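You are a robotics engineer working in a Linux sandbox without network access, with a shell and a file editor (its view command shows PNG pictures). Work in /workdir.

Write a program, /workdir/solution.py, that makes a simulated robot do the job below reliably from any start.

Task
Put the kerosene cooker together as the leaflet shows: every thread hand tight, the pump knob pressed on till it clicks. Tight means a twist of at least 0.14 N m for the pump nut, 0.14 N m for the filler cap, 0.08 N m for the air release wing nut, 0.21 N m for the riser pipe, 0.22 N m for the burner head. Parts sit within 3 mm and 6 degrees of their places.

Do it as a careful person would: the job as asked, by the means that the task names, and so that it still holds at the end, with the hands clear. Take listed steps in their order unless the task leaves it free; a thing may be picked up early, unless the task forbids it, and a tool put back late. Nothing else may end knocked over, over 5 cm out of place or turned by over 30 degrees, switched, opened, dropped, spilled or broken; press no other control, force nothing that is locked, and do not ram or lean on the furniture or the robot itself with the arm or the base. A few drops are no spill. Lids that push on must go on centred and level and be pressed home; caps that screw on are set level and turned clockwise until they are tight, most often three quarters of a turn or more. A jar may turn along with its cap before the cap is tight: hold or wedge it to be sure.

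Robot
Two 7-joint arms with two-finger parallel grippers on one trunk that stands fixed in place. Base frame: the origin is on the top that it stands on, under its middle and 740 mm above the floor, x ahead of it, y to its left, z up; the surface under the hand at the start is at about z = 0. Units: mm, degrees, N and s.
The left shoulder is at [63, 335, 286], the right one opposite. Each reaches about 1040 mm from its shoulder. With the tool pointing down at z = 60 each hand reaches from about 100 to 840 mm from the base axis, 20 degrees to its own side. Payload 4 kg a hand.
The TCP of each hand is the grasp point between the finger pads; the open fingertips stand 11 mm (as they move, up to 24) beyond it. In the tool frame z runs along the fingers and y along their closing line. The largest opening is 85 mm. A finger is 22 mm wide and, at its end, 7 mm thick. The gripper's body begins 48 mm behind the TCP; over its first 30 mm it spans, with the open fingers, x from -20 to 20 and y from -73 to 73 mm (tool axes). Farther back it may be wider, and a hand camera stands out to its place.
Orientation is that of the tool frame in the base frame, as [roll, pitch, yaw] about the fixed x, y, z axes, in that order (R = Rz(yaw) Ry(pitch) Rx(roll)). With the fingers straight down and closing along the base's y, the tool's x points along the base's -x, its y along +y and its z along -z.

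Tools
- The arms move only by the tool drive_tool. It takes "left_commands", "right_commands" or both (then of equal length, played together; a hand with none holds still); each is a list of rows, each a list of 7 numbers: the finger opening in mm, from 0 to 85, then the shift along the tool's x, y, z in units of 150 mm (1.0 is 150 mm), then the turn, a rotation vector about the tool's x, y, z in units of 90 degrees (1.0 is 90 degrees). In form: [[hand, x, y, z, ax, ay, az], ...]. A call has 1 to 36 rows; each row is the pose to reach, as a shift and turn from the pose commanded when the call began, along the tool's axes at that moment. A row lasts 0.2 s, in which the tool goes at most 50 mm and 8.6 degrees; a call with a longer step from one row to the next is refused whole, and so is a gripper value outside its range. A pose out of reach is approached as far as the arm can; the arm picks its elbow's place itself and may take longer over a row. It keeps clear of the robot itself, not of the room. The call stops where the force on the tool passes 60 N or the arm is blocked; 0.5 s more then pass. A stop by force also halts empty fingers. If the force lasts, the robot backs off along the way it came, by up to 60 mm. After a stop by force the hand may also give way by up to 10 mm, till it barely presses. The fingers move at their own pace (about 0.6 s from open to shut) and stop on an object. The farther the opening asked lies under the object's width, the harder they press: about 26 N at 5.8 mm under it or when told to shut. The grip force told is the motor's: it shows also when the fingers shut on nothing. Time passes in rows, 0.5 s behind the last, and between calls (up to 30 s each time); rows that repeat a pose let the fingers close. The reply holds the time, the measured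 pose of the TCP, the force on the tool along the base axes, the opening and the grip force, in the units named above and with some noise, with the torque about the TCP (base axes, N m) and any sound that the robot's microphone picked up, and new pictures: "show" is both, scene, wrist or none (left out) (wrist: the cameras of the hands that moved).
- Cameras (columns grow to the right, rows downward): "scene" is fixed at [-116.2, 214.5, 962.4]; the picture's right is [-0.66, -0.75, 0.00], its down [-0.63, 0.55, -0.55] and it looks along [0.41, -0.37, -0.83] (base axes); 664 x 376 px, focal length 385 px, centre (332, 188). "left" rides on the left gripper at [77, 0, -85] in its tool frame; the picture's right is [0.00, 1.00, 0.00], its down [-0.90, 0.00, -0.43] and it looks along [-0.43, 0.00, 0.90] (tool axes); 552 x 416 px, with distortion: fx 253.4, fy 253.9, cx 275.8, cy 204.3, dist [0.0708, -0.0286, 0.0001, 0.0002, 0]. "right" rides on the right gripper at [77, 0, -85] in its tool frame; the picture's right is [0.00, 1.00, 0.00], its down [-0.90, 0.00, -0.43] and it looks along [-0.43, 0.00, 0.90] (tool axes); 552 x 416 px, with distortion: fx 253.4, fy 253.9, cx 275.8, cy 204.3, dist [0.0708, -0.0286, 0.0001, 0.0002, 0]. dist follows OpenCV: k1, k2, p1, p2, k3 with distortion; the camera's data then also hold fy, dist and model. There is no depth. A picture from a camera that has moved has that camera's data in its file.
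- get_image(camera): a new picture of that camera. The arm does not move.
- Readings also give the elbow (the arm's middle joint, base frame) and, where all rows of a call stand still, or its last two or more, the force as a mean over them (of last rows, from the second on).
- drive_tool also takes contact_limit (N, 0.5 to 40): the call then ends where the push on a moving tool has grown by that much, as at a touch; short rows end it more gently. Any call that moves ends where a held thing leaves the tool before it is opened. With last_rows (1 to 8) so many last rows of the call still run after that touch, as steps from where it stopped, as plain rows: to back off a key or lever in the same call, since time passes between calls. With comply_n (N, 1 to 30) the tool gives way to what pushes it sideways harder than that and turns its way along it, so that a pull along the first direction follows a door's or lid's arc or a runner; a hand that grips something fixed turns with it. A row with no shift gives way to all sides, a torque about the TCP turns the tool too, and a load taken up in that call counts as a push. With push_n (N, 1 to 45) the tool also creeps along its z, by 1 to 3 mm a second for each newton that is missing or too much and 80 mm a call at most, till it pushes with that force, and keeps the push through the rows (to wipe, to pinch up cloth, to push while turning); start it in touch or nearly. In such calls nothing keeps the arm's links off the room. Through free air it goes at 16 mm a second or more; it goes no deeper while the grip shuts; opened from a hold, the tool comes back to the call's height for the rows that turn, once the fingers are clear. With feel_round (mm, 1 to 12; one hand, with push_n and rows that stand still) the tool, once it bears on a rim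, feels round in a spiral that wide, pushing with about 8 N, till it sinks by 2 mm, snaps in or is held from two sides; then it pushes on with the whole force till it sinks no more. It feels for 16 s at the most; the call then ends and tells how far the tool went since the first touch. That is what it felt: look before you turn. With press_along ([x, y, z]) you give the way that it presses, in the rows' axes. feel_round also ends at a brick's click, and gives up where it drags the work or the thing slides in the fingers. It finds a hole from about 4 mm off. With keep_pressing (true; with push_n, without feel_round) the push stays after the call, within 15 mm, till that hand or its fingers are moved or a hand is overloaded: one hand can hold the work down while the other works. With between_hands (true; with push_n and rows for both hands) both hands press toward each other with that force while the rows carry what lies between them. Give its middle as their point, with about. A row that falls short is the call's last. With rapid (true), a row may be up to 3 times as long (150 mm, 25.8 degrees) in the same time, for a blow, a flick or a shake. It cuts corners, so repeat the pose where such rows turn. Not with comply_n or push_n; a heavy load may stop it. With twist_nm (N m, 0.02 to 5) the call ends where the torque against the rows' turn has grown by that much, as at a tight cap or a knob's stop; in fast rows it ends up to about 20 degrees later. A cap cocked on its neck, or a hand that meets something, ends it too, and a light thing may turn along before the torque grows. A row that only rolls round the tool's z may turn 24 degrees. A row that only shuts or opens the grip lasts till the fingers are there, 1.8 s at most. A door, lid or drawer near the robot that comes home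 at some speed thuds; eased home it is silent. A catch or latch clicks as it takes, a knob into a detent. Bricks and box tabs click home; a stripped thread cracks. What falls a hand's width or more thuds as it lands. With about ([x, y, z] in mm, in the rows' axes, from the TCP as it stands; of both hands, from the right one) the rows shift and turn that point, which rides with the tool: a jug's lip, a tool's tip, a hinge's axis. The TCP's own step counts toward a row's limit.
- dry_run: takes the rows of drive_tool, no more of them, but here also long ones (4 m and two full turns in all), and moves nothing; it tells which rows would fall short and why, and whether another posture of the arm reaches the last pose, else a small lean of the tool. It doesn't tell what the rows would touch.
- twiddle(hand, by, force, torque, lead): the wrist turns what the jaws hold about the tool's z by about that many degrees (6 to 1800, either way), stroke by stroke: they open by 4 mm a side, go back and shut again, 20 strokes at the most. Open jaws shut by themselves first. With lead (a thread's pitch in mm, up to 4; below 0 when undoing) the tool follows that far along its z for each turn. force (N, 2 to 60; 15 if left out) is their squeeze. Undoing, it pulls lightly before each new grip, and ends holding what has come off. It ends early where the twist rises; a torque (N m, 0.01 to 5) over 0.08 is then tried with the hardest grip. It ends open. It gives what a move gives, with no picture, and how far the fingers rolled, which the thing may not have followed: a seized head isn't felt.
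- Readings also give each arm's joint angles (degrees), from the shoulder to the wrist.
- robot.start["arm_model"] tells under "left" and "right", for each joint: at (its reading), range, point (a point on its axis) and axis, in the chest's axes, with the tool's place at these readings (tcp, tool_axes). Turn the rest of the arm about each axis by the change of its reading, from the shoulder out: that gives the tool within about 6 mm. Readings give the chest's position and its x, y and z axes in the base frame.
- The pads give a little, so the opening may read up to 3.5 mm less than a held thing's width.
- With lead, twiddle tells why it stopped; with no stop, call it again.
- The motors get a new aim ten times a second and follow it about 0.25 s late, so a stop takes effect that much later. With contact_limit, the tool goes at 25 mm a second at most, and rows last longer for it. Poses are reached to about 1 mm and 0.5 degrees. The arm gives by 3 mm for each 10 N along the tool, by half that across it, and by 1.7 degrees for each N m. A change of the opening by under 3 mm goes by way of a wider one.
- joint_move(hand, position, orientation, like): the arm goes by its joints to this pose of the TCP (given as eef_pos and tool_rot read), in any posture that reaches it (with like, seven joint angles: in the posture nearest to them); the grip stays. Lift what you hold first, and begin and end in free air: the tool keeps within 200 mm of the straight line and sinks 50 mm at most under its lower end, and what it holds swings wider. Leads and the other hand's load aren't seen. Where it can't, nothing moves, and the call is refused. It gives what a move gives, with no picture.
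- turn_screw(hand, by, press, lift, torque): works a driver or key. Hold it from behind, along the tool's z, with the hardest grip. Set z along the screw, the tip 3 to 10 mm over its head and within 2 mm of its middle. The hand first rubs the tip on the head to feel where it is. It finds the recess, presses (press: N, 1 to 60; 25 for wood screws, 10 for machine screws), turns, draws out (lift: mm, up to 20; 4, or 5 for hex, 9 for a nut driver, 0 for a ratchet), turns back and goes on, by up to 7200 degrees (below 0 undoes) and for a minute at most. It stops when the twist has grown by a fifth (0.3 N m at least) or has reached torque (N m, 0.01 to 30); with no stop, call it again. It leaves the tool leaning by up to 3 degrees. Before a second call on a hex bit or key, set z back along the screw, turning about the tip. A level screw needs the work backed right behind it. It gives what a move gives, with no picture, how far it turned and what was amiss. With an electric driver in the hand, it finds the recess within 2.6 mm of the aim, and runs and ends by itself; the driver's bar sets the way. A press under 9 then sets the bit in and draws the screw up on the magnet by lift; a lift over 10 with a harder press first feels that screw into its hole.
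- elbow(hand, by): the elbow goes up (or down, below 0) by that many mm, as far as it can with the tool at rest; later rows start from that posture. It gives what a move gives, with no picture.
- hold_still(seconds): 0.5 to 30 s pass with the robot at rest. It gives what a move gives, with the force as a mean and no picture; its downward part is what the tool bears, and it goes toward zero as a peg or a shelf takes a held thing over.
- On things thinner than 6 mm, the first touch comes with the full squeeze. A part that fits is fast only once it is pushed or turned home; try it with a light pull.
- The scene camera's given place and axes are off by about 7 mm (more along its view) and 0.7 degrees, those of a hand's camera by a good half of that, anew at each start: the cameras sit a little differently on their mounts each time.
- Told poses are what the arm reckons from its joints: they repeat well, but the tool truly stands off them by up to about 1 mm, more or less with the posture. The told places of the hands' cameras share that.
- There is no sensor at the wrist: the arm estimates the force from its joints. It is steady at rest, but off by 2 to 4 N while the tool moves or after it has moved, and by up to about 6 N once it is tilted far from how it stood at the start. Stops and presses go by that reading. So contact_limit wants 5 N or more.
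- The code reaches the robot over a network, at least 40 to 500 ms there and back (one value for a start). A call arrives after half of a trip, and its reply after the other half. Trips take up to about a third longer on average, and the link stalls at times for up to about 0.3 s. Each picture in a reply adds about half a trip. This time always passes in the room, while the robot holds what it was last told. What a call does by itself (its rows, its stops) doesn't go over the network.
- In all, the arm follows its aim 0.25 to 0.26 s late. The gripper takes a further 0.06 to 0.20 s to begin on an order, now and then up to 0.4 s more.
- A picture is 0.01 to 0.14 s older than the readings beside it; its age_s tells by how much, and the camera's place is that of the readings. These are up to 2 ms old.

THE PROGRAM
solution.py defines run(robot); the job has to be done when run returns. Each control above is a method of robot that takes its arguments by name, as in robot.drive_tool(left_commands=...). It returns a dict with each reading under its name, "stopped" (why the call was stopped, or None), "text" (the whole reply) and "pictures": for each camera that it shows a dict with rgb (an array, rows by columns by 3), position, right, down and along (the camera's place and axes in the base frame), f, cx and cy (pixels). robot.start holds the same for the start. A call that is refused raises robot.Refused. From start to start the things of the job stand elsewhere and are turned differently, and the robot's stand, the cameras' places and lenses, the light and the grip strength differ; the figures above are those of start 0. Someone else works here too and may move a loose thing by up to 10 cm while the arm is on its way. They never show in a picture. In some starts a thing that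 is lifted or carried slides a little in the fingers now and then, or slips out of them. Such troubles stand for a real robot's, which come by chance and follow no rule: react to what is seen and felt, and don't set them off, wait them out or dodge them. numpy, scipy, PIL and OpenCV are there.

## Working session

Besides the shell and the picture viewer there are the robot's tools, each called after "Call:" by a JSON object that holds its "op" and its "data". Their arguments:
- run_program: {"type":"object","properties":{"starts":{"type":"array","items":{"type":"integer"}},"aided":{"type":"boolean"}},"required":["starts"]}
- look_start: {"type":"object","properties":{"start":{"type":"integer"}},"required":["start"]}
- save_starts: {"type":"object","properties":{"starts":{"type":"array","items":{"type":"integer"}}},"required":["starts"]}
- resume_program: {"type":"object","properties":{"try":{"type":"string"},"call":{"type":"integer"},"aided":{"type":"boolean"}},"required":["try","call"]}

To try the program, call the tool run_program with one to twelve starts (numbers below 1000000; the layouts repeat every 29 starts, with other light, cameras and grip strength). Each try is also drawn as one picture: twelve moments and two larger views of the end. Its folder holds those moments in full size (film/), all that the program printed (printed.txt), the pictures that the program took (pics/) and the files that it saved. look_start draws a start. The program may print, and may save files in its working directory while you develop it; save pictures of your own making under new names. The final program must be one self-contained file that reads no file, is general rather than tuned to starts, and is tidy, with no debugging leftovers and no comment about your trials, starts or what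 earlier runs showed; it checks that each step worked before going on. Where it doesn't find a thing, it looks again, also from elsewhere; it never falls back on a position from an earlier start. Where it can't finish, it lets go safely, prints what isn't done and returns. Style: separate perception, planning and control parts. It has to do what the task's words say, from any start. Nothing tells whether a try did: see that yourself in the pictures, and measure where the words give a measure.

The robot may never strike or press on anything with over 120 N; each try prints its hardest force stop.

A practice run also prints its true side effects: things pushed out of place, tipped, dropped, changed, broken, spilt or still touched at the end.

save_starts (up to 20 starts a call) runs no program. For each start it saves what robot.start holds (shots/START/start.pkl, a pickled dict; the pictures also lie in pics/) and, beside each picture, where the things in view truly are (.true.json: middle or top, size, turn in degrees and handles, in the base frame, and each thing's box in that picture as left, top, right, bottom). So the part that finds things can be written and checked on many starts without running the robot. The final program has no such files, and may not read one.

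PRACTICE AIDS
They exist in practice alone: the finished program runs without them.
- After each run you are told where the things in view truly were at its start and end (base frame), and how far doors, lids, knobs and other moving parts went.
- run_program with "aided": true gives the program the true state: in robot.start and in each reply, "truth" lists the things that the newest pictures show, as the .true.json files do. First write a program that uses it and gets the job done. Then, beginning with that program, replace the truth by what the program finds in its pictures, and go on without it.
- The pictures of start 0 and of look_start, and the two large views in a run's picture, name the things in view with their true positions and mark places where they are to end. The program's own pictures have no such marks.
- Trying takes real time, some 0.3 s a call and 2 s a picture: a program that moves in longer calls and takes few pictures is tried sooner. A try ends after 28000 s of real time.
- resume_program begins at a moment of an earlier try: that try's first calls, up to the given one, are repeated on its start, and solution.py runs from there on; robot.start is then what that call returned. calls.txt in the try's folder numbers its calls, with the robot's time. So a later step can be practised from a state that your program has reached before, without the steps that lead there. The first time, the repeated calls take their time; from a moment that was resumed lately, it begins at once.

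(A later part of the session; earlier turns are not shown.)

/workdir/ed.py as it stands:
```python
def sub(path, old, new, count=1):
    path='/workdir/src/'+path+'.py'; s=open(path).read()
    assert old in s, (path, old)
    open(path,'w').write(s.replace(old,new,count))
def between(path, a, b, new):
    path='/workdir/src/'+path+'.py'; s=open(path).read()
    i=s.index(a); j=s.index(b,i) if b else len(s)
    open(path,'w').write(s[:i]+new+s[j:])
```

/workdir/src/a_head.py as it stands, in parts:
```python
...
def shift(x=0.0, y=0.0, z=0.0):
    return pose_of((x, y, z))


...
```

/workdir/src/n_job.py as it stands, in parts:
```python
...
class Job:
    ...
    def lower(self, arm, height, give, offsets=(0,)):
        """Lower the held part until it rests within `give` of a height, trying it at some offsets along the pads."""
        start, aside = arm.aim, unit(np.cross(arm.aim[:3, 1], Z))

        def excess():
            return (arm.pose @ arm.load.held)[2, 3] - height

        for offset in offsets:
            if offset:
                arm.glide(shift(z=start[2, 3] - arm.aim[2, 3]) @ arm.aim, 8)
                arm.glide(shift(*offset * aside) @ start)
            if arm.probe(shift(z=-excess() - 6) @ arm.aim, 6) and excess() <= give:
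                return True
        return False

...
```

```bash
cd /workdir && python - <<'E'
from ed import *
sub('n_job','shift(z=-excess() - 6)','shift(z=-excess() - 7)')
E
python -m black --version; grep -n "field" src/*.py | head; for f in src/*.py; do awk -v f=$(basename $f .py) 'length>130 {print f":"NR":"$0}' $f; done
```

```text
src/a_head.py:5:from dataclasses import dataclass, field
c_kinds:120:RISER = Kind("riser pipe", [post([(13.6, 0), (13.6, 14), (6.7, 14), (6.7, 46.8), (10.4, 46.8), (10.4, 50), (4.4, 50), (4.4, 63)])],
c_kinds:174:         Step(HEAD, (0, 0), 152, 141, Thread(4.58, 1.5, 0.22)), Step(INNER_CAP, (0, 0), 193, 181), Step(OUTER_CAP, (0, 0), 202, 181),
d_view:96:        level = (cv2.GaussianBlur(bare * bright[::8, ::8], (0, 0), 7) + 0.01 * np.median(bright)) / (cv2.GaussianBlur(bare, (0, 0), 7) + 0.01)
d_view:97:        return np.dstack([self.tint - self.lens.table + TABLE_TINT, bright - cv2.resize(level, bright.shape[::-1])]).astype(np.float32)
d_view:150:    """How well a polished part stands out from plain ground, grey where it mirrors the room, at each of some poses near the given one."""
d_view:151:    (points, normals), eye, body = [values[::5] for values in kind.skin], carry(inverse(pose), view.eye), [(kind.solids, np.eye(4))]
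d_view:154:    mirror = points[(facing[:, 0] > 0.2) & ((2 * facing * normals - sight) @ pose[2, :3] > 0.25) & ~hidden(points + 0.3 * normals, eye, body)]
d_view:162:    return (grey * contrast(inside, ground)).mean(1) - np.minimum(contrast(around, ground), contrast(around, WOOD[:2]) + 0.1).mean(1)
e_calib:22:    fit = fit_edges(lambda v: [(view, TANK.solids, remounted(view, nudge(v[3:]), moved(v)), blockers(view, TANK, tank, scenery)) for view in views],
e_find:44:        filled = np.where(shown[..., None], colours, colours[tuple(ndimage.distance_transform_edt(~shown, return_indices=True)[1])])
e_find:61:            score = cv2.filter2D(alike, -1, np.float32(inside / inside.sum() - 0.7 * rim / rim.sum()), borderType=cv2.BORDER_CONSTANT)
e_find:119:    sums, counts = zip(*(edge_match(view, kind.solids, pose, trials, blockers(view, kind, pose, scenery), spacing) for view in views))
e_find:135:        seen[seen] = ~hidden((points + 0.3 * normals)[seen], view.eye, [(kind.solids, pose), *blockers(view, kind, pose, scenery)])
e_find:150:    fit = fit_edges(lambda values: [(view, kind.solids, moved(values), front[view]) for view in views], np.zeros(6), slack, sigmas)
e_find:201:    return likeliest(appraise(views, kind, pose, scenery, slack) for pose, match in trials[:3] if match > max(0.1, 0.75 * trials[0][1]))
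e_find:215:    height, spins = {TANK: (55, span(180, 6)), BOARD: (8, span(6, 2)), RACK: (38, span(6, 2)), PAN_SUPPORT: (4, span(45, 5))}[kind]
e_find:220:            pose = max((slide_to_edges(seen[:3], kind, pose @ turn(Z, spin), 18, scenery) for spin in spins), key=lambda trial: trial[1])[0]
e_find:257:            rods += [old for old in earlier if old.kind in RODS and flat_distance(old.middle, foot) < 20] if unmoved else [Thing(LEG, shift(*foot), 0.0)]
e_find:267:        self.others = cKDTree(np.concatenate([thing.points for thing in scenery if thing.quality > 0 and thing.kind not in (BOARD, RACK)]))
e_find:270:            self.maps[view] = np.float32(np.dstack([slender, cv2.GaussianBlur(slender * likeness(view.colour, RODS[kind].colour), (0, 0), 2.5)]))
e_find:291:            rays = np.stack([view.on_plane(tops, height) for height in np.arange(5, min(0.7 * self.length, view.eye[2] - 30), 2)], 1)
e_find:294:        scores = self.agreement(points)[:, 1] * self.is_new(points) * (np.linalg.norm(points[:, :2] - middle[:2], axis=1) < radius)
e_find:302:        """The middle and direction of the best stretch of a rod's length through a point that rests on something with both halves."""
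e_find:307:        rests = ndimage.minimum_filter1d(np.minimum(self.known.query(points, distance_upper_bound=12)[0], points[..., 2]), 5, axis=1) < 12
e_find:308:        scores = ndimage.uniform_filter1d(scores, 13, axis=1, mode="constant") * np.roll(rests, 4, axis=1) * np.roll(rests, -4, axis=1)
e_find:338:    return appraise(views, kind, trials[np.argmax(match)], scenery, [3, 3, free, free, free, 3], RODS[kind], sigmas=(4, 2.5, 1.5, 1, 0.8))
e_find:399:    return [Thing(STAND, pose_of((*thing.middle[:2], BOARD.height), board.pose[:3, :3])) for board in scenery if board.kind is BOARD]
e_find:409:        return likeliest([same, same.quality < SURE and len(views) > 1 and find_stray_rod(views, kind, thing.middle, kind.radius + 20, scenery)])
e_find:414:        if not thing.is_level or likeliest([same, rival]).quality < SURE + 0.1 or 0 < board_edge(kind, thing.middle, scenery)[0] < 1:
e_find:441:        fit = fit_edges(lambda v: [(view, kind.solids, view.tool @ nudge(v) @ pose, front)], np.zeros(6), slack, (2, 1.2, 0.8, 0.8), swell=0.3)
e_find:450:    slid = appraised(shifted(held, np.outer(np.arange(0 if kind in RODS else -3, 16, 0.5), down)), [0.2, 0.3, 0.8, lean, lean, lean])
e_find:453:    handicaps = {steady: 0.02 if kind is LEG else 0, slid: 0 if kind is LEG else 0.5 * chance, turned: 0.2 if kind in RODS else 1.2 * chance}
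e_find:475:            trials = [slide_to_edges([view], TANK, shift(*spot) @ tank @ turn(Z, spin), 14, []) for spot in spots for spin in turns]
e_find:484:        sums, counts = zip(*(edge_match(view, kind.solids, pose, trials, blockers(view, kind, seat, scenery), 3) for view in views))
i_route:3:MAST = np.concatenate([beads([(0, 0, 0), (0, 0, 110)]) + 30 * bearing(60 * k) for k in range(6)] + [beads([(0, 0, 110), (-190, 0, 900)])])
i_route:50:    goals = (posture(linkage, hand_down(linkage.foot + out * bearing(side) + CRUISE * Z, side)) for side in sides for out in (420, 300))
i_route:78:        yield Posture(joints, a.pose @ nudge(share * np.r_[way[:3, 3], rotation_vector(way)]) if goes_straight(a, b) else linkage.bones(joints)[1])
i_route:106:        return np.array([blocked.sum(), np.maximum(0, trespasses - margins(start)[2]).sum(), costs.sum() + 1000 * blocked.sum() + 0.3])
i_route:133:    count = max(1, math.ceil(np.linalg.norm(way) / pace), math.ceil(np.linalg.norm(twist) / (ROW_ROLL if rolls_only else ROW_TURN)))
j_survey:33:        worth = near * np.where(self.counts == 0, inland > -120, cluttered * (inland > 0) * (self.counts < 4) * 2 / (1 + self.counts))
k_grasp:85:            spare = max(spare, min(robot_gap(linkage, end.joints, width, others) for end in (here, back))) if spare < 25 else spare
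k_grasp:95:        return (3 / (1 + clear) + max(0.0, 1 - spare / 25) + 0.1 * room.trespass(np.concatenate([hand, carry(back.pose, hand_points(width))]))
k_grasp:103:        tips = np.array([carry(grip.pose, np.concatenate([pad.corners for pad in pads(hold.width)])) for grip in ways]).reshape(-1, 3)
k_grasp:136:        awkward = [np.maximum(0, np.abs(np.linalg.norm(cells - arm.foot[:2], axis=1) - 440) - 130) for arm in (linkage, *finishers)]
k_grasp:138:        worth = np.minimum(room, 80 + thing.kind.radius) - awkward[0] - np.min(awkward[1:], axis=0) - 0.02 * cdist(cells, [thing.middle[:2]])[:, 0]
k_grasp:152:            costs = [cost for linkage, hold, side in itertools.product(self.linkages, thing.kind.holds, (1, -1)) if hold.steepest > 0
k_grasp:165:                cost = abs(tilt) / 30 + 0.2 * rank + max(0.0, slant - 35) / 20 + 2 * abs(axes[:2, 2] @ unit(spot - linkage.foot[:2]))
k_grasp:185:            self.made_way[linkage] = [skeleton(other, goal.joints)[0] for goal in parkings(self.room, other, linkage)[::7]] or [column(other)]
k_grasp:192:            able = ([arm for arm in self.linkages if seating(arm, grip) < math.inf] for lean in LEANS[:7] for grip in grips(kind.holds[0], lean)[:1])
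k_grasp:204:                        best = min(best, Plan(cost + direct + seating(linkage, grip), linkage, grip, part), key=lambda plan: plan.cost)
k_grasp:207:                                          self.stowing(linkage, grip, kind, holes if direct < math.inf else []), key=lambda entry: entry[0])
m_bench:170:        for thing in find_small(views, Chart(views, middle, radius), kinds, self.room.things, self.room.open_ground(), self.mirages):
m_bench:226:        coverage, views, stages = Coverage(self.room, self.cameras, []), [], [(self.tank.middle, 650, 12), (self.tank.middle, 800, 8)]
n_job:97:            raise Setback("the fingers didn't close on it" if arrived else "the hand met something on the way to it", thing.middle)
n_job:101:        arm.glide((raised(arm.linkage, tool, self.planner.lift_needed(thing.kind, part)) or self.planner.stand_off(arm.linkage, tool)).pose, 20)
n_job:168:        self.bench.count_as_fitted(seen if seen.quality > LIKELY and seated else Thing(step.kind, self.seat_of(step) @ turn(Z, spin)))
n_job:205:            cost, spin, sweep = self.planner.seating(arm.linkage, Grip(load.grip.hold, inverse(load.held), 1) if slid else load.grip, step, tank.pose)
python3.13: No module named black
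```

```bash
cd /workdir; ls; wc -l src/*; cat build.sh; cat devcfg.json; awk 'length>130' src/*.py | wc -l
```

```text
base1.py
build.sh
c1.py
c1_018_start14.pkl
c1_018_start18.pkl
c1_018_start3.pkl
c1_019_start0.pkl
c1_019_start1.pkl
c1_019_start16.pkl
c1_019_start21.pkl
c1_019_start25.pkl
c1_019_start3.pkl
c1_019_start4.pkl
c1_019_start7.pkl
c1_019_start9.pkl
c1_020_start1.pkl
c1_020_start10.pkl
c1_020_start11.pkl
c1_020_start12.pkl
c1_020_start16.pkl
c1_020_start17.pkl
c1_020_start2.pkl
c1_020_start25.pkl
c1_020_start5.pkl
c1_020_start6.pkl
c1_020_start7.pkl
c1_020_start8.pkl
c1a.log
c1b.log
c2.py
c3.py
c4.py
c5.py
c6.py
cam.py
dev.py
devcfg.json
e1.py
e10.py
e11.py
e2.py
e3.py
e4.py
e5.py
e6.py
e7.py
e8.py
e9.py
ed.py
ed1.py
ed2.py
exp.py
f1.py
f2.py
g1.py
g10.py
g11.py
g12.py
g2.py
g3.py
g4.py
g5.py
g6.py
g7.py
g8.py
g9.py
h1.py
h2.py
h3.py
h4.py
h5.py
h6.py
h7.py
h8.py
mon.sh
mont.py
old
p1.py
p10.py
p2.py
p3.py
p30.py
p4.py
p5.py
p6.py
p7.py
p8.py
p9.py
pics
plib.py
pre.py
q1.py
q2.py
q3.py
r1.py
r2.py
r3.py
r4.py
r5.py
r6.py
r7.py
r8.py
rp.py
runs
shots
solution.py
src
st.py
st2.py
st3.py
st4.py
start0
t1.png
t1.py
t10.py
t11.py
t12.py
t13.py
t14.py
t15.py
t16.py
t17.py
t2.py
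t3.py
t4.py
t5.py
t6.py
t7.py
t8.py
t9.py
tab.py
tankdims.py
tk.py
tmp
trace.py
v1.py
v2.py
watch.sh
   119 src/a_head.py
   148 src/b_shapes.py
    42 src/c_hand.py
   177 src/c_kinds.py
   216 src/d_view.py
    27 src/e_calib.py
   494 src/e_find.py
    46 src/f_kin.py
    95 src/g_room.py
   147 src/i_route.py
    37 src/j_survey.py
   210 src/k_grasp.py
   141 src/l_arm.py
   261 src/m_bench.py
   368 src/n_job.py
  2528 total
#!/bin/bash
# usage: build.sh [extra files]
cd /workdir
cat src/a_head.py src/b_shapes.py src/c_hand.py src/c_kinds.py src/d_view.py src/e_calib.py src/e_find.py src/f_kin.py src/g_room.py src/i_route.py src/j_survey.py src/k_grasp.py src/l_arm.py src/m_bench.py src/n_job.py "$@" > solution.py
python -c "import ast;ast.parse(open('solution.py').read())" && wc -l solution.py
{"all":{"time":2600,"setbacks":12},
"63":{"lose":{"2":900,"6":400}},
"68":{"lose":{"2":2100,"8":500}},
"64":{"drop":{"11":[0.4,300,25]}},
"69":{"drop":{"13":[0.3,330,20]}},
"65":{"steps":[11,12,13,14,15],"drop":{"11":[0.3,300,25],"13":[0.4,330,30]}},
"42":{"steps":[11,12,13,14,15],"drop":{"12":[0.2,300,25],"14":[0.5,330,30]}}}
57
```

```bash
cd /workdir; cat src/a_head.py src/b_shapes.py src/c_hand.py src/c_kinds.py
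```

```text
"""Assemble the kerosene cooker of the leaflet with a two-armed robot."""
import copy
import itertools
import math
from dataclasses import dataclass, field
from functools import cached_property, lru_cache

import cv2
import numpy as np
from scipy import ndimage
from scipy.spatial import ConvexHull, cKDTree
from scipy.spatial.distance import cdist
from scipy.spatial.transform import Rotation

# =============================================================================
# Geometry (mm and degrees; a pose is a 4 x 4 matrix)
# =============================================================================

X, Y, Z = np.eye(3)


def unit(v):
    v = np.asarray(v, float)
    return v / np.maximum(np.linalg.norm(v, axis=-1, keepdims=True), 1e-9)


def pose_of(position=(0, 0, 0), axes=np.eye(3)):
    pose = np.eye(4)
    pose[:3, :3], pose[:3, 3] = axes, position
    return pose


def shift(x=0.0, y=0.0, z=0.0):
    return pose_of((x, y, z))


def turn(axis, degrees=1.0):
    return pose_of(axes=Rotation.from_rotvec(np.multiply(axis, math.radians(degrees))).as_matrix())


def inverse(pose):
    return pose_of(-pose[:3, :3].T @ pose[:3, 3], pose[:3, :3].T)


def carry(pose, points):
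    return np.asarray(points, float) @ pose[:3, :3].T + pose[:3, 3]


def spread(poses, points):
    """The points as each of the poses carries them."""
    return points @ poses[:, :3, :3].transpose(0, 2, 1) + poses[:, None, :3, 3]


def nudge(six):
    """The pose for a shift and a rotation vector."""
    return shift(*six[:3]) @ turn(six[3:])


def rotation_vector(pose):
    return Rotation.from_matrix(pose[:3, :3]).as_rotvec(degrees=True)


def unwrapped(vectors):
    """Rotation vectors, each lengthened by whole turns so that it continues the one before."""
    chain = [np.zeros(3)]
    for vector in vectors:
        chain.append(min((vector + 360 * k * unit(vector) for k in (0, -1, 1)), key=lambda v: np.linalg.norm(v - chain[-1])))
    return np.array(chain[1:])


def angle_between(a, b):
    return math.degrees(math.acos(np.clip(unit(a) @ unit(b), -1, 1)))


def tilt_of(pose):
    return angle_between(pose[:3, 2], Z)


def heading(v):
    return math.degrees(math.atan2(v[1], v[0]))


def bearing(degrees):
    return np.array([math.cos(math.radians(degrees)), math.sin(math.radians(degrees)), 0.0])


def wrapped(degrees, period=360.0):
    return (degrees + period / 2) % period - period / 2


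def flat_distance(a, b):
    return math.hypot(a[0] - b[0], a[1] - b[1])


def pose_gap(a, b, reach):
    """How far apart two poses are, counting a turn by how far it moves points at some distance from their origin."""
    return np.linalg.norm((a - b)[:3, 3]) + reach * math.radians(np.linalg.norm(rotation_vector(inverse(a) @ b)))


def lattice(*axes):
    return np.stack(np.meshgrid(*axes, indexing="ij"), -1).reshape(-1, len(axes))


def span(reach, step):
    return np.arange(-int(reach / step), int(reach / step) + 1) * float(step)


def shifted(pose, offsets):
    poses = np.tile(pose, (len(offsets), 1, 1))
    poses[:, :3, 3] += offsets
    return poses


def beads(corners, spacing=25):
    """Points strung along a chain of straight lines."""
    return np.concatenate([np.linspace(a, b, 2 + int(np.linalg.norm(np.subtract(b, a)) / spacing))
                           for a, b in itertools.pairwise(corners)])


class Lathe:
    """A solid of revolution about an upright axis; its outline (radius, height) runs anticlockwise."""

    def __init__(self, outline, at=(0, 0)):
        self.at = np.array([*at, 0.0])
        self.a = np.array(outline, float)
        self.b = np.roll(self.a, -1, axis=0)
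        self.normal = unit((self.b - self.a)[:, ::-1] * [1, -1])
        self.faces = np.flatnonzero(self.a[:, 0] + self.b[:, 0] > 0)

    def _points(self, radius, angle, height):
        return np.stack(np.broadcast_arrays(radius * np.cos(angle), radius * np.sin(angle), height), -1)

    def edges(self, eye, spacing):
        """Points, tangents and outward directions of the creases and outlines that may show from the eye."""
        eye = eye - self.at
        away, facing = max(math.hypot(eye[0], eye[1]), 1e-6), math.atan2(eye[1], eye[0])
        found = []
        for k in self.faces:
            (r, z), n, before = self.a[k], self.normal[k], self.normal[k - 1]
            if r > 0:
                count = max(8, int(2 * math.pi * r / spacing))
                angle = np.arange(count) * 2 * math.pi / count
                sight = np.c_[away * np.cos(angle - facing) - r, np.full(count, eye[2] - z)]
                front, front_before = sight @ n > 0, sight @ before > 0
                angle = angle[front | front_before if n @ before < 0.87 else front != front_before]
                out = unit(n + before)
                found.append((self._points(r, angle, z), self._points(1, angle + math.pi / 2, 0),
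                              self._points(out[0], angle, out[1])))
            if n[0] > 0.05:
                cosine = (n[0] * r - n[1] * (eye[2] - z)) / (n[0] * away)
                if abs(cosine) < 1:
                    run = self.b[k] - self.a[k]
                    count = max(1, round(math.hypot(*run) / spacing))
                    along = np.tile(self.a[k] + np.outer((np.arange(count) + 0.5) / count, run), (2, 1))
                    angle = facing + np.repeat([-1, 1], count) * math.acos(cosine)
                    found.append((self._points(along[:, 0], angle, along[:, 1]),
                                  self._points(run[0], angle, run[1]), self._points(n[0], angle, n[1])))
        points, tangents, outward = map(np.concatenate, zip(*found))
        return points + self.at, unit(tangents), outward

    def skin(self, spacing):
        """Points spread evenly over the surface, with their normals."""
        found = []
        for k in self.faces:
            run = self.b[k] - self.a[k]
            rings = max(1, round(math.hypot(*run) / spacing))
            for r, z in self.a[k] + np.outer((np.arange(rings) + 0.5) / rings, run):
                count = max(3, int(2 * math.pi * r / spacing))
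                angle = np.arange(count) * 2 * math.pi / count
                found.append((self._points(r, angle, z), self._points(self.normal[k, 0], angle, self.normal[k, 1])))
        points, normals = map(np.concatenate, zip(*found))
        return points + self.at, normals

    def hides(self, points, eye):
        """Which of the points lie behind this solid."""
        p, d = points - self.at, eye - points
        qa, qb, qc = [v[:, None] for v in ((d[:, :2] ** 2).sum(1), (p[:, :2] * d[:, :2]).sum(1), (p[:, :2] ** 2).sum(1))]
        (r0, z0), (r1, z1) = self.a[self.faces].T, self.b[self.faces].T
        pz, dz, flat = p[:, 2:], d[:, 2:], z0 == z1
        with np.errstate(all="ignore"):
            t = (z0[flat] - pz) / dz
            radius = np.sqrt(qa * t * t + 2 * qb * t + qc)
            hit = ((t > 0) & (t < 1) & ((radius - r0[flat]) * (radius - r1[flat]) <= 0)).any(1)
            r0, z0, r1, z1 = r0[~flat], z0[~flat], r1[~flat], z1[~flat]
            slope = (r1 - r0) / (z1 - z0)
            u, v = r0 + slope * (pz - z0), slope * dz
            a, b, c = qa - v * v, qb - u * v, qc - u * u
            root = np.sqrt(b * b - a * c)
            for t in ((-b - root) / a, (-b + root) / a):
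                z = pz + t * dz
                hit |= ((t > 0) & (t < 1) & ((z - z0) * (z - z1) <= 0)).any(1)
        return hit


class Plate:
    """A convex outline (x, z), anticlockwise, drawn out along y from `near` to `far` and then placed."""

    def __init__(self, outline, near, far, place=np.eye(4)):
        outline = np.array(outline, float)
        n = len(outline)
        self.corners = carry(place, [(x, y, z) for y in (near, far) for x, z in outline])
        side = unit((np.roll(outline, -1, axis=0) - outline)[:, ::-1] * [1, -1])
        self.normals = np.array([(x, 0, z) for x, z in side] + [-Y, Y]) @ place[:3, :3].T
        self.offsets = (self.normals @ self.corners.T).max(1)
        self.lines = [line for k in range(n) for line in (
            (k, (k + 1) % n, k, n), (n + k, n + (k + 1) % n, k, n + 1), (k, n + k, k, (k - 1) % n))]

    def edges(self, eye, spacing):
        front = self.normals @ eye > self.offsets
        found = []
        for i, j, f, g in self.lines:
            if front[f] != front[g] or front[f] and self.normals[f] @ self.normals[g] < 0.6:
                run = self.corners[j] - self.corners[i]
                count = max(1, round(np.linalg.norm(run) / spacing))
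                found.append((self.corners[i] + np.outer((np.arange(count) + 0.5) / count, run),
                              np.tile(unit(run), (count, 1)), np.tile(unit(self.normals[f] + self.normals[g]), (count, 1))))
        return tuple(map(np.concatenate, zip(*found))) if found else (np.zeros((0, 3)),) * 3

    def skin(self, spacing):
        found = []
        for normal, offset in zip(self.normals, self.offsets):
            corners = self.corners[self.corners @ normal > offset - 1e-6]
            u = unit(corners[1] - corners[0])
            basis = np.array([u, np.cross(normal, u)])
            low, high = (corners @ basis.T).min(0), (corners @ basis.T).max(0)
            counts = np.maximum(1, np.round((high - low) / spacing)).astype(int)
            cells = (np.array(list(np.ndindex(*counts))) + 0.5) / counts
            points = (low + cells * (high - low)) @ basis + offset * normal
            points = points[(points @ self.normals.T < self.offsets + 1e-6).all(1)]
            found.append((points, np.tile(normal, (len(points), 1))))
        return tuple(map(np.concatenate, zip(*found)))

    def distance(self, points):
        """How far outside the plate each point lies at the least; below zero inside."""
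        return (points @ self.normals.T - self.offsets).max(1)

    def hides(self, points, eye):
        rate = (eye - points) @ self.normals.T
        t = (self.offsets - points @ self.normals.T) / np.where(np.abs(rate) < 1e-9, 1e-9, rate)
        enter = np.where(rate <= -1e-9, t, 0).max(1)
        return np.maximum(enter, 0) < np.minimum(np.where(rate > -1e-9, t, 1).min(1), 1)


def rectangle(x0, x1, z0, z1):
    return [(x0, z0), (x1, z0), (x1, z1), (x0, z1)]


def post(outline, at=(0, 0)):
    """A solid of revolution that is closed on its axis."""
    return Lathe([(0, outline[0][1]), *outline, (0, outline[-1][1])], at)


def skin_of(solids, spacing):
    return tuple(map(np.concatenate, zip(*(solid.skin(spacing) for solid in solids))))


def hidden(points, eye, bodies):
    """Which points lie behind any of the bodies, each given as (solids, pose)."""
    behind = np.zeros(len(points), bool)
    for solids, pose in bodies:
        back = inverse(pose)
        local, local_eye = carry(back, points), carry(back, eye)
        for solid in solids:
            behind[~behind] = solid.hides(local[~behind], local_eye)
    return behind


def fingertip(width):
    """How far the fingertips stand beyond the tool's centre at an opening."""
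    return 24.2 - 57.15 + math.sqrt(57.15 ** 2 - (width / 2 - 5) ** 2)


def both_sides(outline, depth):
    return [Plate(outline, -depth, depth, turn(Z, side)) for side in (90, -90)]


def pads(width):
    tip = fingertip(width)
    return both_sides(rectangle(width / 2 + 0.15, width / 2 + 6.8, tip - 37.1, tip), 10.85)


def fingers(width):
    """The fingers, their links and the palm, in the tool's frame."""
    y, tip, wide = width / 2, fingertip(width), 62 + width / 8
    return (both_sides([(y, tip - 38), (y + 14, tip - 38), (y + 12, tip - 14), (y + 7, tip), (y, tip)], 11)
            + both_sides([(5, -78), (wide, -78), (wide, -62), (y + 31, tip - 46), (y + 13, tip - 35), (y + 1, tip - 38)], 20)
            + [Plate(rectangle(-20, 20, -78, -48), -38, 38)])


WRIST = [Plate([47 * bearing(45 * k + 22.5)[:2] for k in range(8)], 78, 340, turn(X, -90)),
         Plate(rectangle(-54, 100, -130, -76), -19, 19), Plate(rectangle(30, 76, -172, -128), -48, 48)]


@lru_cache(maxsize=None)
def hand_solids(width):
    return fingers(width) + WRIST


@lru_cache(maxsize=None)
def hand_points(width):
    """Points all over the hand, with its camera and wrist."""
    return np.concatenate([skin_of(hand_solids(width), 24)[0], *(plate.corners for plate in hand_solids(width))])


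def hand_down(position, camera_side):
    """The tool's pose with the fingers down and the camera on the side of that bearing."""
    return shift(*position) @ turn(Z, camera_side) @ turn(X, 180)


@dataclass(frozen=True)
class Hold:
    """A stretch of a part that the pads can close on, along the z of `frame` and across its y."""
    low: float
    high: float
    width: float
    floor: float                # the fingers stay above this height of the upright part
    frame: tuple = (0, 0)       # its bearing, and how far along its y it lies from the part's axis
    is_round: bool = True
    least: float = 0.2          # the share of it that the pads have to cover
    steepest: float = 60        # the most that the tool may lean from the part's axis to mount it; below 0 if it can't
    is_end: bool = True         # if not, the hand can only come square to the part


@dataclass(frozen=True)
class Thread:
    travel: float       # from resting on the thread to seated
    pitch: float
    tight: float        # N m


@dataclass(eq=False)
class Kind:
    """A kind of thing. Its frame has the origin under its middle and z up when it stands as in the cooker."""
    name: str
    solids: list
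    colour: tuple               # logarithms of green / red and green / blue against grey, and of brightness against the table
    holds: tuple = ()
    rests: tuple = (0,)         # the tilts at which it can lie still
    period: float = 0.0         # the turn about z after which it looks the same; 0 if it is round
    filling: tuple = ()         # solids that take up room but whose edges can't be foretold
    plain: float = 0.5          # the share of it that shows its own colour in any light
    polished: bool = False      # it shows its own colour only where it doesn't mirror the table

    @cached_property
    def skin(self):
        size = np.ptp(skin_of(self.solids, 10)[0], axis=0).prod() ** (1 / 3)
        return skin_of(self.solids, np.clip(size / 14, 2.0, 5.0))

    @cached_property
    def points(self):
        rims = [solid.edges(np.array([1.0, 2.0, height]), 3.0)[0] for solid in self.solids for height in (-900, 900)]
        return np.concatenate([self.skin[0], *rims, *(solid.skin(3.0)[0] for solid in self.filling)])

    @cached_property
    def hull(self):
        return self.points[ConvexHull(self.points).vertices]

    @cached_property
    def height(self):
        return self.points[:, 2].max()

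    @cached_property
    def middle(self):
        return self.height / 2 * Z

    @cached_property
    def radius(self):
        return np.linalg.norm(self.hull - self.middle, axis=1).max()


@dataclass(eq=False)
class Thing:
    kind: Kind
    pose: np.ndarray
    quality: float = 1.0        # how well the pictures bear it out, from 0 to 1
    edges: int = 0              # how many points of its edges they showed
    views: tuple = ()           # the near views among them

    @property
    def is_level(self):
        return min(tilt_of(self.pose), 180 - tilt_of(self.pose)) < 1

    @property
    def evidence(self):
        return self.quality * self.edges ** 0.3 * (1 if tilt_of(self.pose) < 1 else 0.92)

    @property
    def points(self):
        return carry(self.pose, self.kind.points)

    @property
    def middle(self):
        return carry(self.pose, self.kind.middle)

    @property
    def body(self):
        return self.kind.solids, self.pose


BRASS, WOOD, IRON = (-0.27, 0.75, -0.2), (-0.25, 0.28, -0.27), (-0.02, 0.02, -0.6)
PUMP_AT, FILLER_AT, AIR_AT = (54, 0), (-54, 0), (0, -56)
SOCKETS = [tuple(97 * bearing(45 + 90 * k)[:2]) for k in range(4)]

TANK = Kind("tank", [
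    post([(70, 10), (80, 14), (84, 20), (85, 28), (85, 50), (83.5, 57), (79, 63), (70, 68), (50, 73), (25, 76), (1, 77)]),
    post([(14.4, 50), (14.4, 103), (10.5, 103), (10.5, 113), (7.6, 113), (7.6, 52)], PUMP_AT),
    post([(15.6, 50), (15.6, 85), (11.6, 85), (11.6, 95), (8.8, 95), (8.8, 52)], FILLER_AT),
    post([(13, 50), (13, 85.4), (4, 85.4), (4, 93.7)]),
    post([(7.5, 50), (7.5, 85.1), (3, 85.1), (3, 92.4)], AIR_AT),
    *(post([(9.5, 0), (9.5, 75), (7.6, 75), (6, 73), (6, 20)], at) for at in SOCKETS)], BRASS, period=360)
BOARD = Kind("parts board", [Plate(rectangle(-150, 150, 0, 8), -135, 135)], WOOD, period=180)
STAND = Kind("washer's stand", [Plate(rectangle(-15, 15, 0, 8), -6, 6)], WOOD, period=180)
RACK = Kind("rod holder", [Plate(rectangle(-130, 130, 0, 40), -28, 28)], WOOD, period=180)
RACK_HOLES = [(52.0 * k, 0.0, 6.0) for k in range(-2, 3)]

WASHER = Kind("fibre washer", [Lathe(rectangle(5.5, 12.1, 0, 3))], (-0.56, 0.31, -0.28), (Hold(0, 3, 24.2, -2),))
CUP_OUTLINE = [(6.3, 0), (7.4, 3), (7.4, 9.5), (6.6, 13.5)]
CUP = Kind("plunger's leather cup", [post(CUP_OUTLINE)], (-0.45, 0.25, -0.55))
PLUNGER = Kind("pump plunger", [post([*CUP_OUTLINE, (3, 13.5), (3, 78), (1.8, 80)])], (-0.03, 0.05, -0.2),
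               (Hold(60, 78, 6, 58, least=0.12, steepest=90),), (93,), plain=0.28)
WING_NUT = Kind("air release wing nut", [post([(6.5, 0), (6.5, 13)]), Plate(rectangle(-12.6, 12.6, 13, 28), -2, 2)], BRASS,
                (Hold(14, 28, 4, 14, is_round=False), Hold(14, 28, 25.2, 1.5, (90, 0), False, 0.12, -1)), (0, 100), 180)
FILLER_CAP = Kind("filler cap", [Lathe([(0, 10), (12, 10), (12, 0), (17.3, 0), (17.3, 14), (14.1, 17), (0, 17)])],
                  (-1.0, 0.1, -0.7), (Hold(0, 14, 34.6, 4),), (0, 90, 180))
PUMP_NUT = Kind("pump nut", [Lathe([(3.1, 10), (11, 10), (11, 0), (15.9, 0), (15.9, 15), (3.1, 15)])], BRASS,
                (Hold(0, 15, 31.8, 3),), (0, 90, 180))
KNOB = Kind("pump knob", [post([(4, 8), (4, 0), (7.6, 0), (7.6, 8.7), (13, 12.3), (13, 20.3), (9.1, 25)])], (-0.02, 0.02, -0.76),
            (Hold(12.3, 20.3, 26, 9),), (0, 68, 90, 180))
RISER = Kind("riser pipe", [post([(13.6, 0), (13.6, 14), (6.7, 14), (6.7, 46.8), (10.4, 46.8), (10.4, 50), (4.4, 50), (4.4, 63)])],
             BRASS, (Hold(0, 14, 27.2, 3),), (0, 94))
DISH = Kind("priming dish", [Lathe([(5.6, 0), (25, 0), (26, 12.7), (24.5, 12.7), (23.6, 2.7), (5.6, 2.7)])], (-0.54, 0.39, -0.4),
            (Hold(0, 13, 52, 2),), (0, 180))
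HEAD = Kind("burner head", [post([(11.6, 0), (11.6, 16), (7, 19)]),
                            post([(24.8, 35.6), (24.8, 46.2), (22.3, 46.2), (22.3, 39), (9.1, 39), (9.1, 52.2)])],
            (-0.2, 0.32, -0.4), (Hold(36, 46, 50, 32),), (0, 71, 162), filling=(post([(10, 18), (17, 25), (17, 36)]),))
INNER_CAP = Kind("inner burner cap", [Lathe([(0, 18), (9.7, 18), (9.7, 0), (13.5, 0), (13.5, 18.4), (8, 20.3), (0, 21)])],
                 (0.04, 0.0, -0.13), (Hold(0, 18.4, 27, 9),), (0, 90, 180), polished=True)
OUTER_CAP = Kind("outer burner cap", [Lathe([(0, 25), (18, 25), (18, 0), (21, 0), (20.2, 25.6), (12, 28.3), (0, 29)])], IRON,
                 (Hold(0, 26, 42, 12),), (0, 90, 180))
LEG = Kind("cooker leg", [post([(6, 0), (6, 185), (3.5, 185), (3.5, 193), (1, 199)])], (0.22, -0.25, -0.7),
           (Hold(155, 182, 12, 155, least=0.15), Hold(86, 113, 12, 86, least=0.3, steepest=90, is_end=False),
            *(Hold(low, low + 27, 12, low, least=0.3, steepest=-1, is_end=False) for low in (120, 52, 18))), (90,))
PAN_SUPPORT = Kind("pan support", [
    Lathe(rectangle(88, 105, 0, 3)), *(Lathe(rectangle(4, 11, 0, 4), at) for at in SOCKETS),
    *(Plate([(88, 3), (104, 3), (104, 22), (40, 22), (40, 13)], -2, 2, turn(Z, 90 * k)) for k in range(4))], IRON,
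    tuple(Hold(13, 22, 64, 8, (0, y), False) for y in (-72, 72)), period=90)
RODS = {LEG: LEG, PLUNGER: CUP}     # each with the piece of it whose colour gives it away when it is astray
SMALL_PARTS = (WASHER, WING_NUT, FILLER_CAP, PUMP_NUT, KNOB, RISER, DISH, HEAD, INNER_CAP, OUTER_CAP)


@dataclass(frozen=True)
class Step:
    """A step of the leaflet; heights are those of the part's foot over the table."""
    kind: Kind
    at: tuple
    entry: float        # clear above what it goes onto
    seat: float         # home
    thread: Thread = None

    @property
    def place(self):
        return shift(*self.at, self.seat)

    @property
    def needs_force(self):
        return self.thread is not None or self.kind is KNOB

    @property
    def rest(self):
        """Where the part comes to rest when it is merely lowered."""
        return self.seat + self.thread.travel if self.thread else self.seat

    @property
    def give(self):
        """How much higher than that it may seem to stop."""
        return {WING_NUT: 5, KNOB: 8.5, PLUNGER: 20, LEG: 20}.get(self.kind, 2 if self.thread else 4)


STEPS = (Step(WASHER, (0, 0), 94, 86), Step(PLUNGER, PUMP_AT, 113, 78),
         Step(WING_NUT, AIR_AT, 93, 86, Thread(6.0, 1.0, 0.08)), Step(FILLER_CAP, FILLER_AT, 95, 86, Thread(4.5, 1.5, 0.14)),
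         Step(PUMP_NUT, PUMP_AT, 158, 104, Thread(4.5, 1.5, 0.14)), Step(KNOB, PUMP_AT, 158, 149),
         Step(RISER, (0, 0), 94, 89, Thread(4.5, 1.5, 0.21)), Step(DISH, (0, 0), 152, 139),
         Step(HEAD, (0, 0), 152, 141, Thread(4.58, 1.5, 0.22)), Step(INNER_CAP, (0, 0), 193, 181), Step(OUTER_CAP, (0, 0), 202, 181),
         *(Step(LEG, at, 75, 30) for at in SOCKETS), Step(PAN_SUPPORT, (0, 0), 229, 216))
```

```bash
cd /workdir; cat src/d_view.py src/e_calib.py
```

```text
TABLE_TINT = np.float32([0.23, 0.10])


class Lens:
    """Where a camera sits on what carries it, and how it sees the colour of the table."""

    def __init__(self, mount):
        self.mount, self.table = mount, None

    def learn_table(self, views):
        tints = np.concatenate([view.tint[view.open > 0] for view in views])
        self.table = np.median(tints[tints[:, 0] > 0.7 * np.percentile(tints[:, 0], 92)], axis=0)


def camera_pose(picture):
    axes = np.array([picture["right"], picture["down"], picture["along"]]).T
    return pose_of(picture["position"], Rotation.from_matrix(axes).as_matrix())


class View:
    """A picture, with the pose of the tool that carried the camera and the opening of its fingers."""

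    def __init__(self, picture, lens, tool=np.eye(4), width=None):
        self.lens, self.tool, self.width = lens, tool, width
        self.focal = np.array([picture["f"], picture.get("fy", picture["f"])])
        self.centre = np.array([picture["cx"], picture["cy"]]) - 0.5
        self.radial = np.array(picture.get("dist", (0, 0)))[:2]
        self.rgb = cv2.GaussianBlur(np.asarray(picture["rgb"], np.float32), (0, 0), 0.6)
        self.open = np.zeros(self.rgb.shape[:2], np.uint8)
        self.open[3:-3, 3:-3] = 255

    @property
    def pose(self):
        return self.tool @ self.lens.mount

    @property
    def eye(self):
        return self.pose[:3, 3]

    def project(self, points):
        local = carry(inverse(self.pose), points)
        xy = np.clip(local[..., :2] / np.maximum(local[..., 2:], 1e-3), -4, 4)
        r2 = np.minimum((xy ** 2).sum(-1, keepdims=True), 2.2)
        return xy * (1 + self.radial[0] * r2 + self.radial[1] * r2 ** 2) * self.focal + self.centre

    def rays(self, pixels):
        bent = (np.asarray(pixels, float) - self.centre) / self.focal
        xy = bent
        for _ in range(5):
            r2 = (xy ** 2).sum(-1, keepdims=True)
            xy = bent / (1 + self.radial[0] * r2 + self.radial[1] * r2 ** 2)
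        return unit(np.concatenate([xy, np.ones_like(xy[..., :1])], -1)) @ self.pose[:3, :3].T

    def on_plane(self, pixels, height):
        rays = self.rays(pixels)
        return self.eye + rays * (height - self.eye[2]) / np.minimum(rays[..., 2:], -1e-3)

    def shows(self, pixels):
        return sample(self.open, pixels) > 250

    def silhouette(self, clouds, margin):
        """A mask over the convex hulls of some sets of points."""
        mask = np.zeros_like(self.open)
        for cloud in clouds:
            hull = cv2.convexHull(np.round(self.project(cloud) * 8).astype(np.int32))
            cv2.fillConvexPoly(mask, hull, 255, shift=3)
        return cv2.dilate(mask, disc(margin)) > 0

    def mask_fingers(self):
        self.open[self.silhouette([carry(self.tool, plate.corners) for plate in fingers(self.width)], 2)] = 0
        return self

    @property
    def tint(self):
        """The logarithms of green over red and of green over blue."""
        logs = np.log(cv2.GaussianBlur(self.rgb, (0, 0), 1.0) + 6)
        return logs[..., 1:2] - logs[..., ::2]

    @cached_property
    def bare(self):
        """A mask of the bare table: patches of its colour, with the glare that they shade into."""
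        green, blue = np.moveaxis(self.tint - self.lens.table * [0, 1], 2, 0).astype(np.float32)
        green /= self.lens.table[0]
        bright = np.log(cv2.GaussianBlur(self.rgb[..., 1], (0, 0), 1.0) + 25)
        steep = [np.hypot(*np.gradient(cv2.GaussianBlur(image, (0, 0), 1.0))) for image in (green, bright)]
        smooth = self.open * ((green > 0.15) & (np.abs(blue) < 0.17) & (steep[0] < 0.045) & (steep[1] < 0.05))
        count, patches = cv2.connectedComponents(cv2.morphologyEx(smooth, cv2.MORPH_OPEN, disc(3)), connectivity=4)
        sure = ndimage.mean(green > 0.78, patches, np.arange(count)) > 0.3
        sure[0] = False
        return cv2.dilate(np.uint8(255) * sure[patches], disc(1))

    @cached_property
    def colour(self):
        """The tint against grey, and the logarithm of the brightness against that of the table nearby."""
        bright, bare = np.log(self.rgb[..., 1] + 6), np.float32(self.bare[::8, ::8] > 0)
        level = (cv2.GaussianBlur(bare * bright[::8, ::8], (0, 0), 7) + 0.01 * np.median(bright)) / (cv2.GaussianBlur(bare, (0, 0), 7) + 0.01)
        return np.dstack([self.tint - self.lens.table + TABLE_TINT, bright - cv2.resize(level, bright.shape[::-1])]).astype(np.float32)

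    @cached_property
    def flow(self):
        """The strength of edges with twice their direction, as two channels."""
        gx, gy = (cv2.Sobel(self.rgb, cv2.CV_32F, *d, scale=0.25) for d in ((1, 0), (0, 1)))
        tensor = np.dstack([(gx * gx - gy * gy).sum(2), 2 * (gx * gy).sum(2)])
        tensor /= (self.rgb.mean(2, keepdims=True) + 40) ** 2
        tensor /= np.linalg.norm(tensor, axis=2, keepdims=True) + 0.12 ** 2
        return cv2.GaussianBlur(tensor * (self.open[..., None] > 0), (0, 0), 1.0)


def disc(radius):
    return cv2.getStructuringElement(cv2.MORPH_ELLIPSE, (2 * radius + 1,) * 2)


def sample(image, pixels):
    """The image at an array of pixel positions, interpolated."""
    flat = np.asarray(pixels, np.float32).reshape(-1, 2)
    count = len(flat)
    grid = np.zeros((count // 512 + 1, 512, 2), np.float32)
    grid.reshape(-1, 2)[:count] = flat
    values = cv2.remap(image, grid, None, cv2.INTER_LINEAR).reshape(-1, *image.shape[2:])[:count]
    return values.reshape(np.shape(pixels)[:-1] + image.shape[2:])


def contour(view, solids, pose, others=(), spacing=2.5):
    """A body's visible edge points and outward directions (in its own frame), and their pixels and normals in the picture."""
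    eye = carry(inverse(pose), view.eye)
    step = spacing * np.linalg.norm(eye) / view.focal[0]
    points, tangents, outward = map(np.concatenate, zip(*(solid.edges(eye, step) for solid in solids)))
    pixels = view.project(carry(pose, points))
    keep = view.shows(pixels)
    keep[keep] = ~hidden(carry(pose, points + 0.25 * outward)[keep], view.eye, [(solids, pose), *others])
    points, pixels = points[keep], pixels[keep]
    along = unit(view.project(carry(pose, points + 0.1 * tangents[keep])) - pixels)
    return points, outward[keep], pixels, along[:, ::-1] * [1, -1]


def edge_match(view, solids, pose, trials, others, spacing):
    """How well a body's edges meet the picture's at each of some poses near the given one: (sums, count)."""
    points, _, _, normals = contour(view, solids, pose, others, spacing)
    wanted = np.c_[normals[:, 0] ** 2 - normals[:, 1] ** 2, 2 * normals.prod(1)]
    return (sample(view.flow, view.project(spread(trials, points))) * wanted).sum((1, 2)), len(points)


def contrast(colours, others, scale=0.08):
    """How clearly some colours differ from others, from 0 to 1."""
    off = (((colours - others) / scale) ** 2).sum(-1)
    return off / (off + 1)


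def sheen_match(view, kind, pose, trials):
    """How well a polished part stands out from plain ground, grey where it mirrors the room, at each of some poses near the given one."""
    (points, normals), eye, body = [values[::5] for values in kind.skin], carry(inverse(pose), view.eye), [(kind.solids, np.eye(4))]
    sight = unit(eye - points)
    facing = (sight * normals).sum(1, keepdims=True)
    mirror = points[(facing[:, 0] > 0.2) & ((2 * facing * normals - sight) @ pose[2, :3] > 0.25) & ~hidden(points + 0.3 * normals, eye, body)]
    rim, outward = contour(view, kind.solids, pose, spacing=4)[:2]
    halo = rim + (2 + 2 * np.linalg.norm(eye) / view.focal[0]) * outward
    halo = halo[~hidden(halo + 40 * unit(halo - eye), eye, body)]
    if min(len(mirror), len(halo)) < 2:
        return np.zeros(len(trials))
    inside, around = (sample(view.colour, view.project(spread(trials, cloud)))[..., :2] for cloud in (mirror, halo))
    ground, grey = np.median(around, axis=1, keepdims=True), np.exp(-0.5 * (np.linalg.norm(inside, axis=-1) / 0.16) ** 2)
    return (grey * contrast(inside, ground)).mean(1) - np.minimum(contrast(around, ground), contrast(around, WOOD[:2]) + 0.1).mean(1)


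def nearest_edges(view, pixels, normals, sigma):
    """For each pixel: how far along its normal the likeliest edge lies, and how clear it is (0 to 1)."""
    steps = span(math.ceil(2.5 * sigma) + 1, 0.5)
    line = pixels[:, None] + steps[:, None] * normals[:, None]
    along = (normals[:, ::-1] * [1, -1])[:, None]
    profile = sum(sample(view.rgb, line + k * along) for k in (-1, 0, 1)) / 3
    slope = np.linalg.norm(profile[:, 2:] - profile[:, :-2], axis=-1) / (profile[:, 1:-1].mean(-1) + 40)
    before, here, after = slope[:, :-2], slope[:, 1:-1], slope[:, 2:]
    clarity = here ** 2 / (here ** 2 + 0.06 ** 2) * ((here >= before) & (here > after)) * view.shows(line[:, 2:-2])
    best = np.argmax(clarity * here ** 0.25 * np.exp(-0.5 * (steps[2:-2] / sigma) ** 2), axis=1)
    pick = np.arange(len(pixels)), best
    fine = (before[pick] - after[pick]) / np.minimum(before[pick] - 2 * here[pick] + after[pick], -1e-9) / 2
    return steps[2:-2][best] + 0.5 * np.clip(fine, -0.5, 0.5), clarity[pick]


@dataclass
class Fit:
    values: np.ndarray
    support: float      # the share of the model's edges that the pictures confirm
    count: int


def fit_edges(scene, start, slack, sigmas=(3, 2, 1.2, 0.8, 0.8), spacing=2.5, swell=0.01):
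    """Adjust some values until the edges of bodies meet those in the pictures.

    scene(values) lists (view, solids, their pose, bodies in front); slack tells how far each value
    is expected to be from its start, and swell how much thicker or thinner the bodies may look."""
    start, slack = np.append(start, 0.0), np.append(slack, swell)
    values = start.copy()
    miss = clarity = np.zeros(0)
    for sigma in sigmas:
        found = []
        for view, solids, pose, others in scene(values[:-1]):
            points, outward, pixels, normals = contour(view, solids, pose, others, spacing)
            offset, clear = nearest_edges(view, pixels, normals, sigma)
            found.append((points, outward, normals, (pixels * normals).sum(1) + offset, clear))

        def misses(trial):
            return np.concatenate([(view.project(carry(pose, points + trial[-1] * outward)) * normals).sum(1) - goal
                                   for (view, _, pose, _), (points, outward, normals, goal, _) in zip(scene(trial[:-1]), found)])

        clarity, miss = np.concatenate([entry[-1] for entry in found]), misses(values)
        jacobian = np.array([(misses(values + 0.01 * e) - miss) / 0.01 for e in np.eye(len(values))]).T
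        for _ in range(4):
            weight = clarity / (1 + (miss / (0.6 * sigma)) ** 2) ** 2
            info = jacobian.T @ (weight[:, None] * jacobian) + np.diag(slack ** -2.0)
            step = -np.linalg.solve(info, jacobian.T @ (weight * miss) + (values - start) / slack ** 2)
            values, miss = values + step, miss + jacobian @ step
    support = float(np.mean(clarity * np.exp(-0.5 * (miss / 0.8) ** 2))) if len(miss) else 0.0
    return Fit(values[:-1], support, len(miss))


def remounted(view, change, pose):
    """Where a body would have to be for the view to show it as a camera moved by `change` does."""
    return view.pose @ inverse(change) @ inverse(view.pose) @ pose


def calibrate_on_pads(views):
    """Correct the mount of a hand's camera from pictures of its own finger pads."""
    lens, offsets = views[0].lens, lattice(*[span(14, 1.5)] * 3)
    match = sum(edge_match(view, pads(view.width), view.tool, shifted(view.tool, -offsets @ view.tool[:3, :3].T), (), 6)[0]
                for view in views)
    lens.mount = shift(*offsets[np.argmax(match)]) @ lens.mount
    fit = fit_edges(lambda v: [(view, pads(view.width), remounted(view, nudge(v), view.tool), ()) for view in views],
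                    np.zeros(6), [2, 2, 2, 0.3, 0.3, 0.3], (3, 2, 1.5, 1, 0.8, 0.8))
    lens.mount = lens.mount @ nudge(fit.values)


def calibrate_on_tank(views, tank, scenery):
    """Correct the mount of a hand's camera from views all around the tank; tell the tank's pose."""
    def moved(values):
        return tank @ shift(*values[:2]) @ turn(Z, values[2])

    fit = fit_edges(lambda v: [(view, TANK.solids, remounted(view, nudge(v[3:]), moved(v)), blockers(view, TANK, tank, scenery)) for view in views],
                    np.zeros(9), [3, 3, 2, 1.5, 1.5, 1.5, 0.5, 0.5, 0.5], (5, 4, 3, 2, 1.5, 1, 0.8, 0.8))
    views[0].lens.mount = views[0].lens.mount @ nudge(fit.values[3:])
    return moved(fit.values)
```

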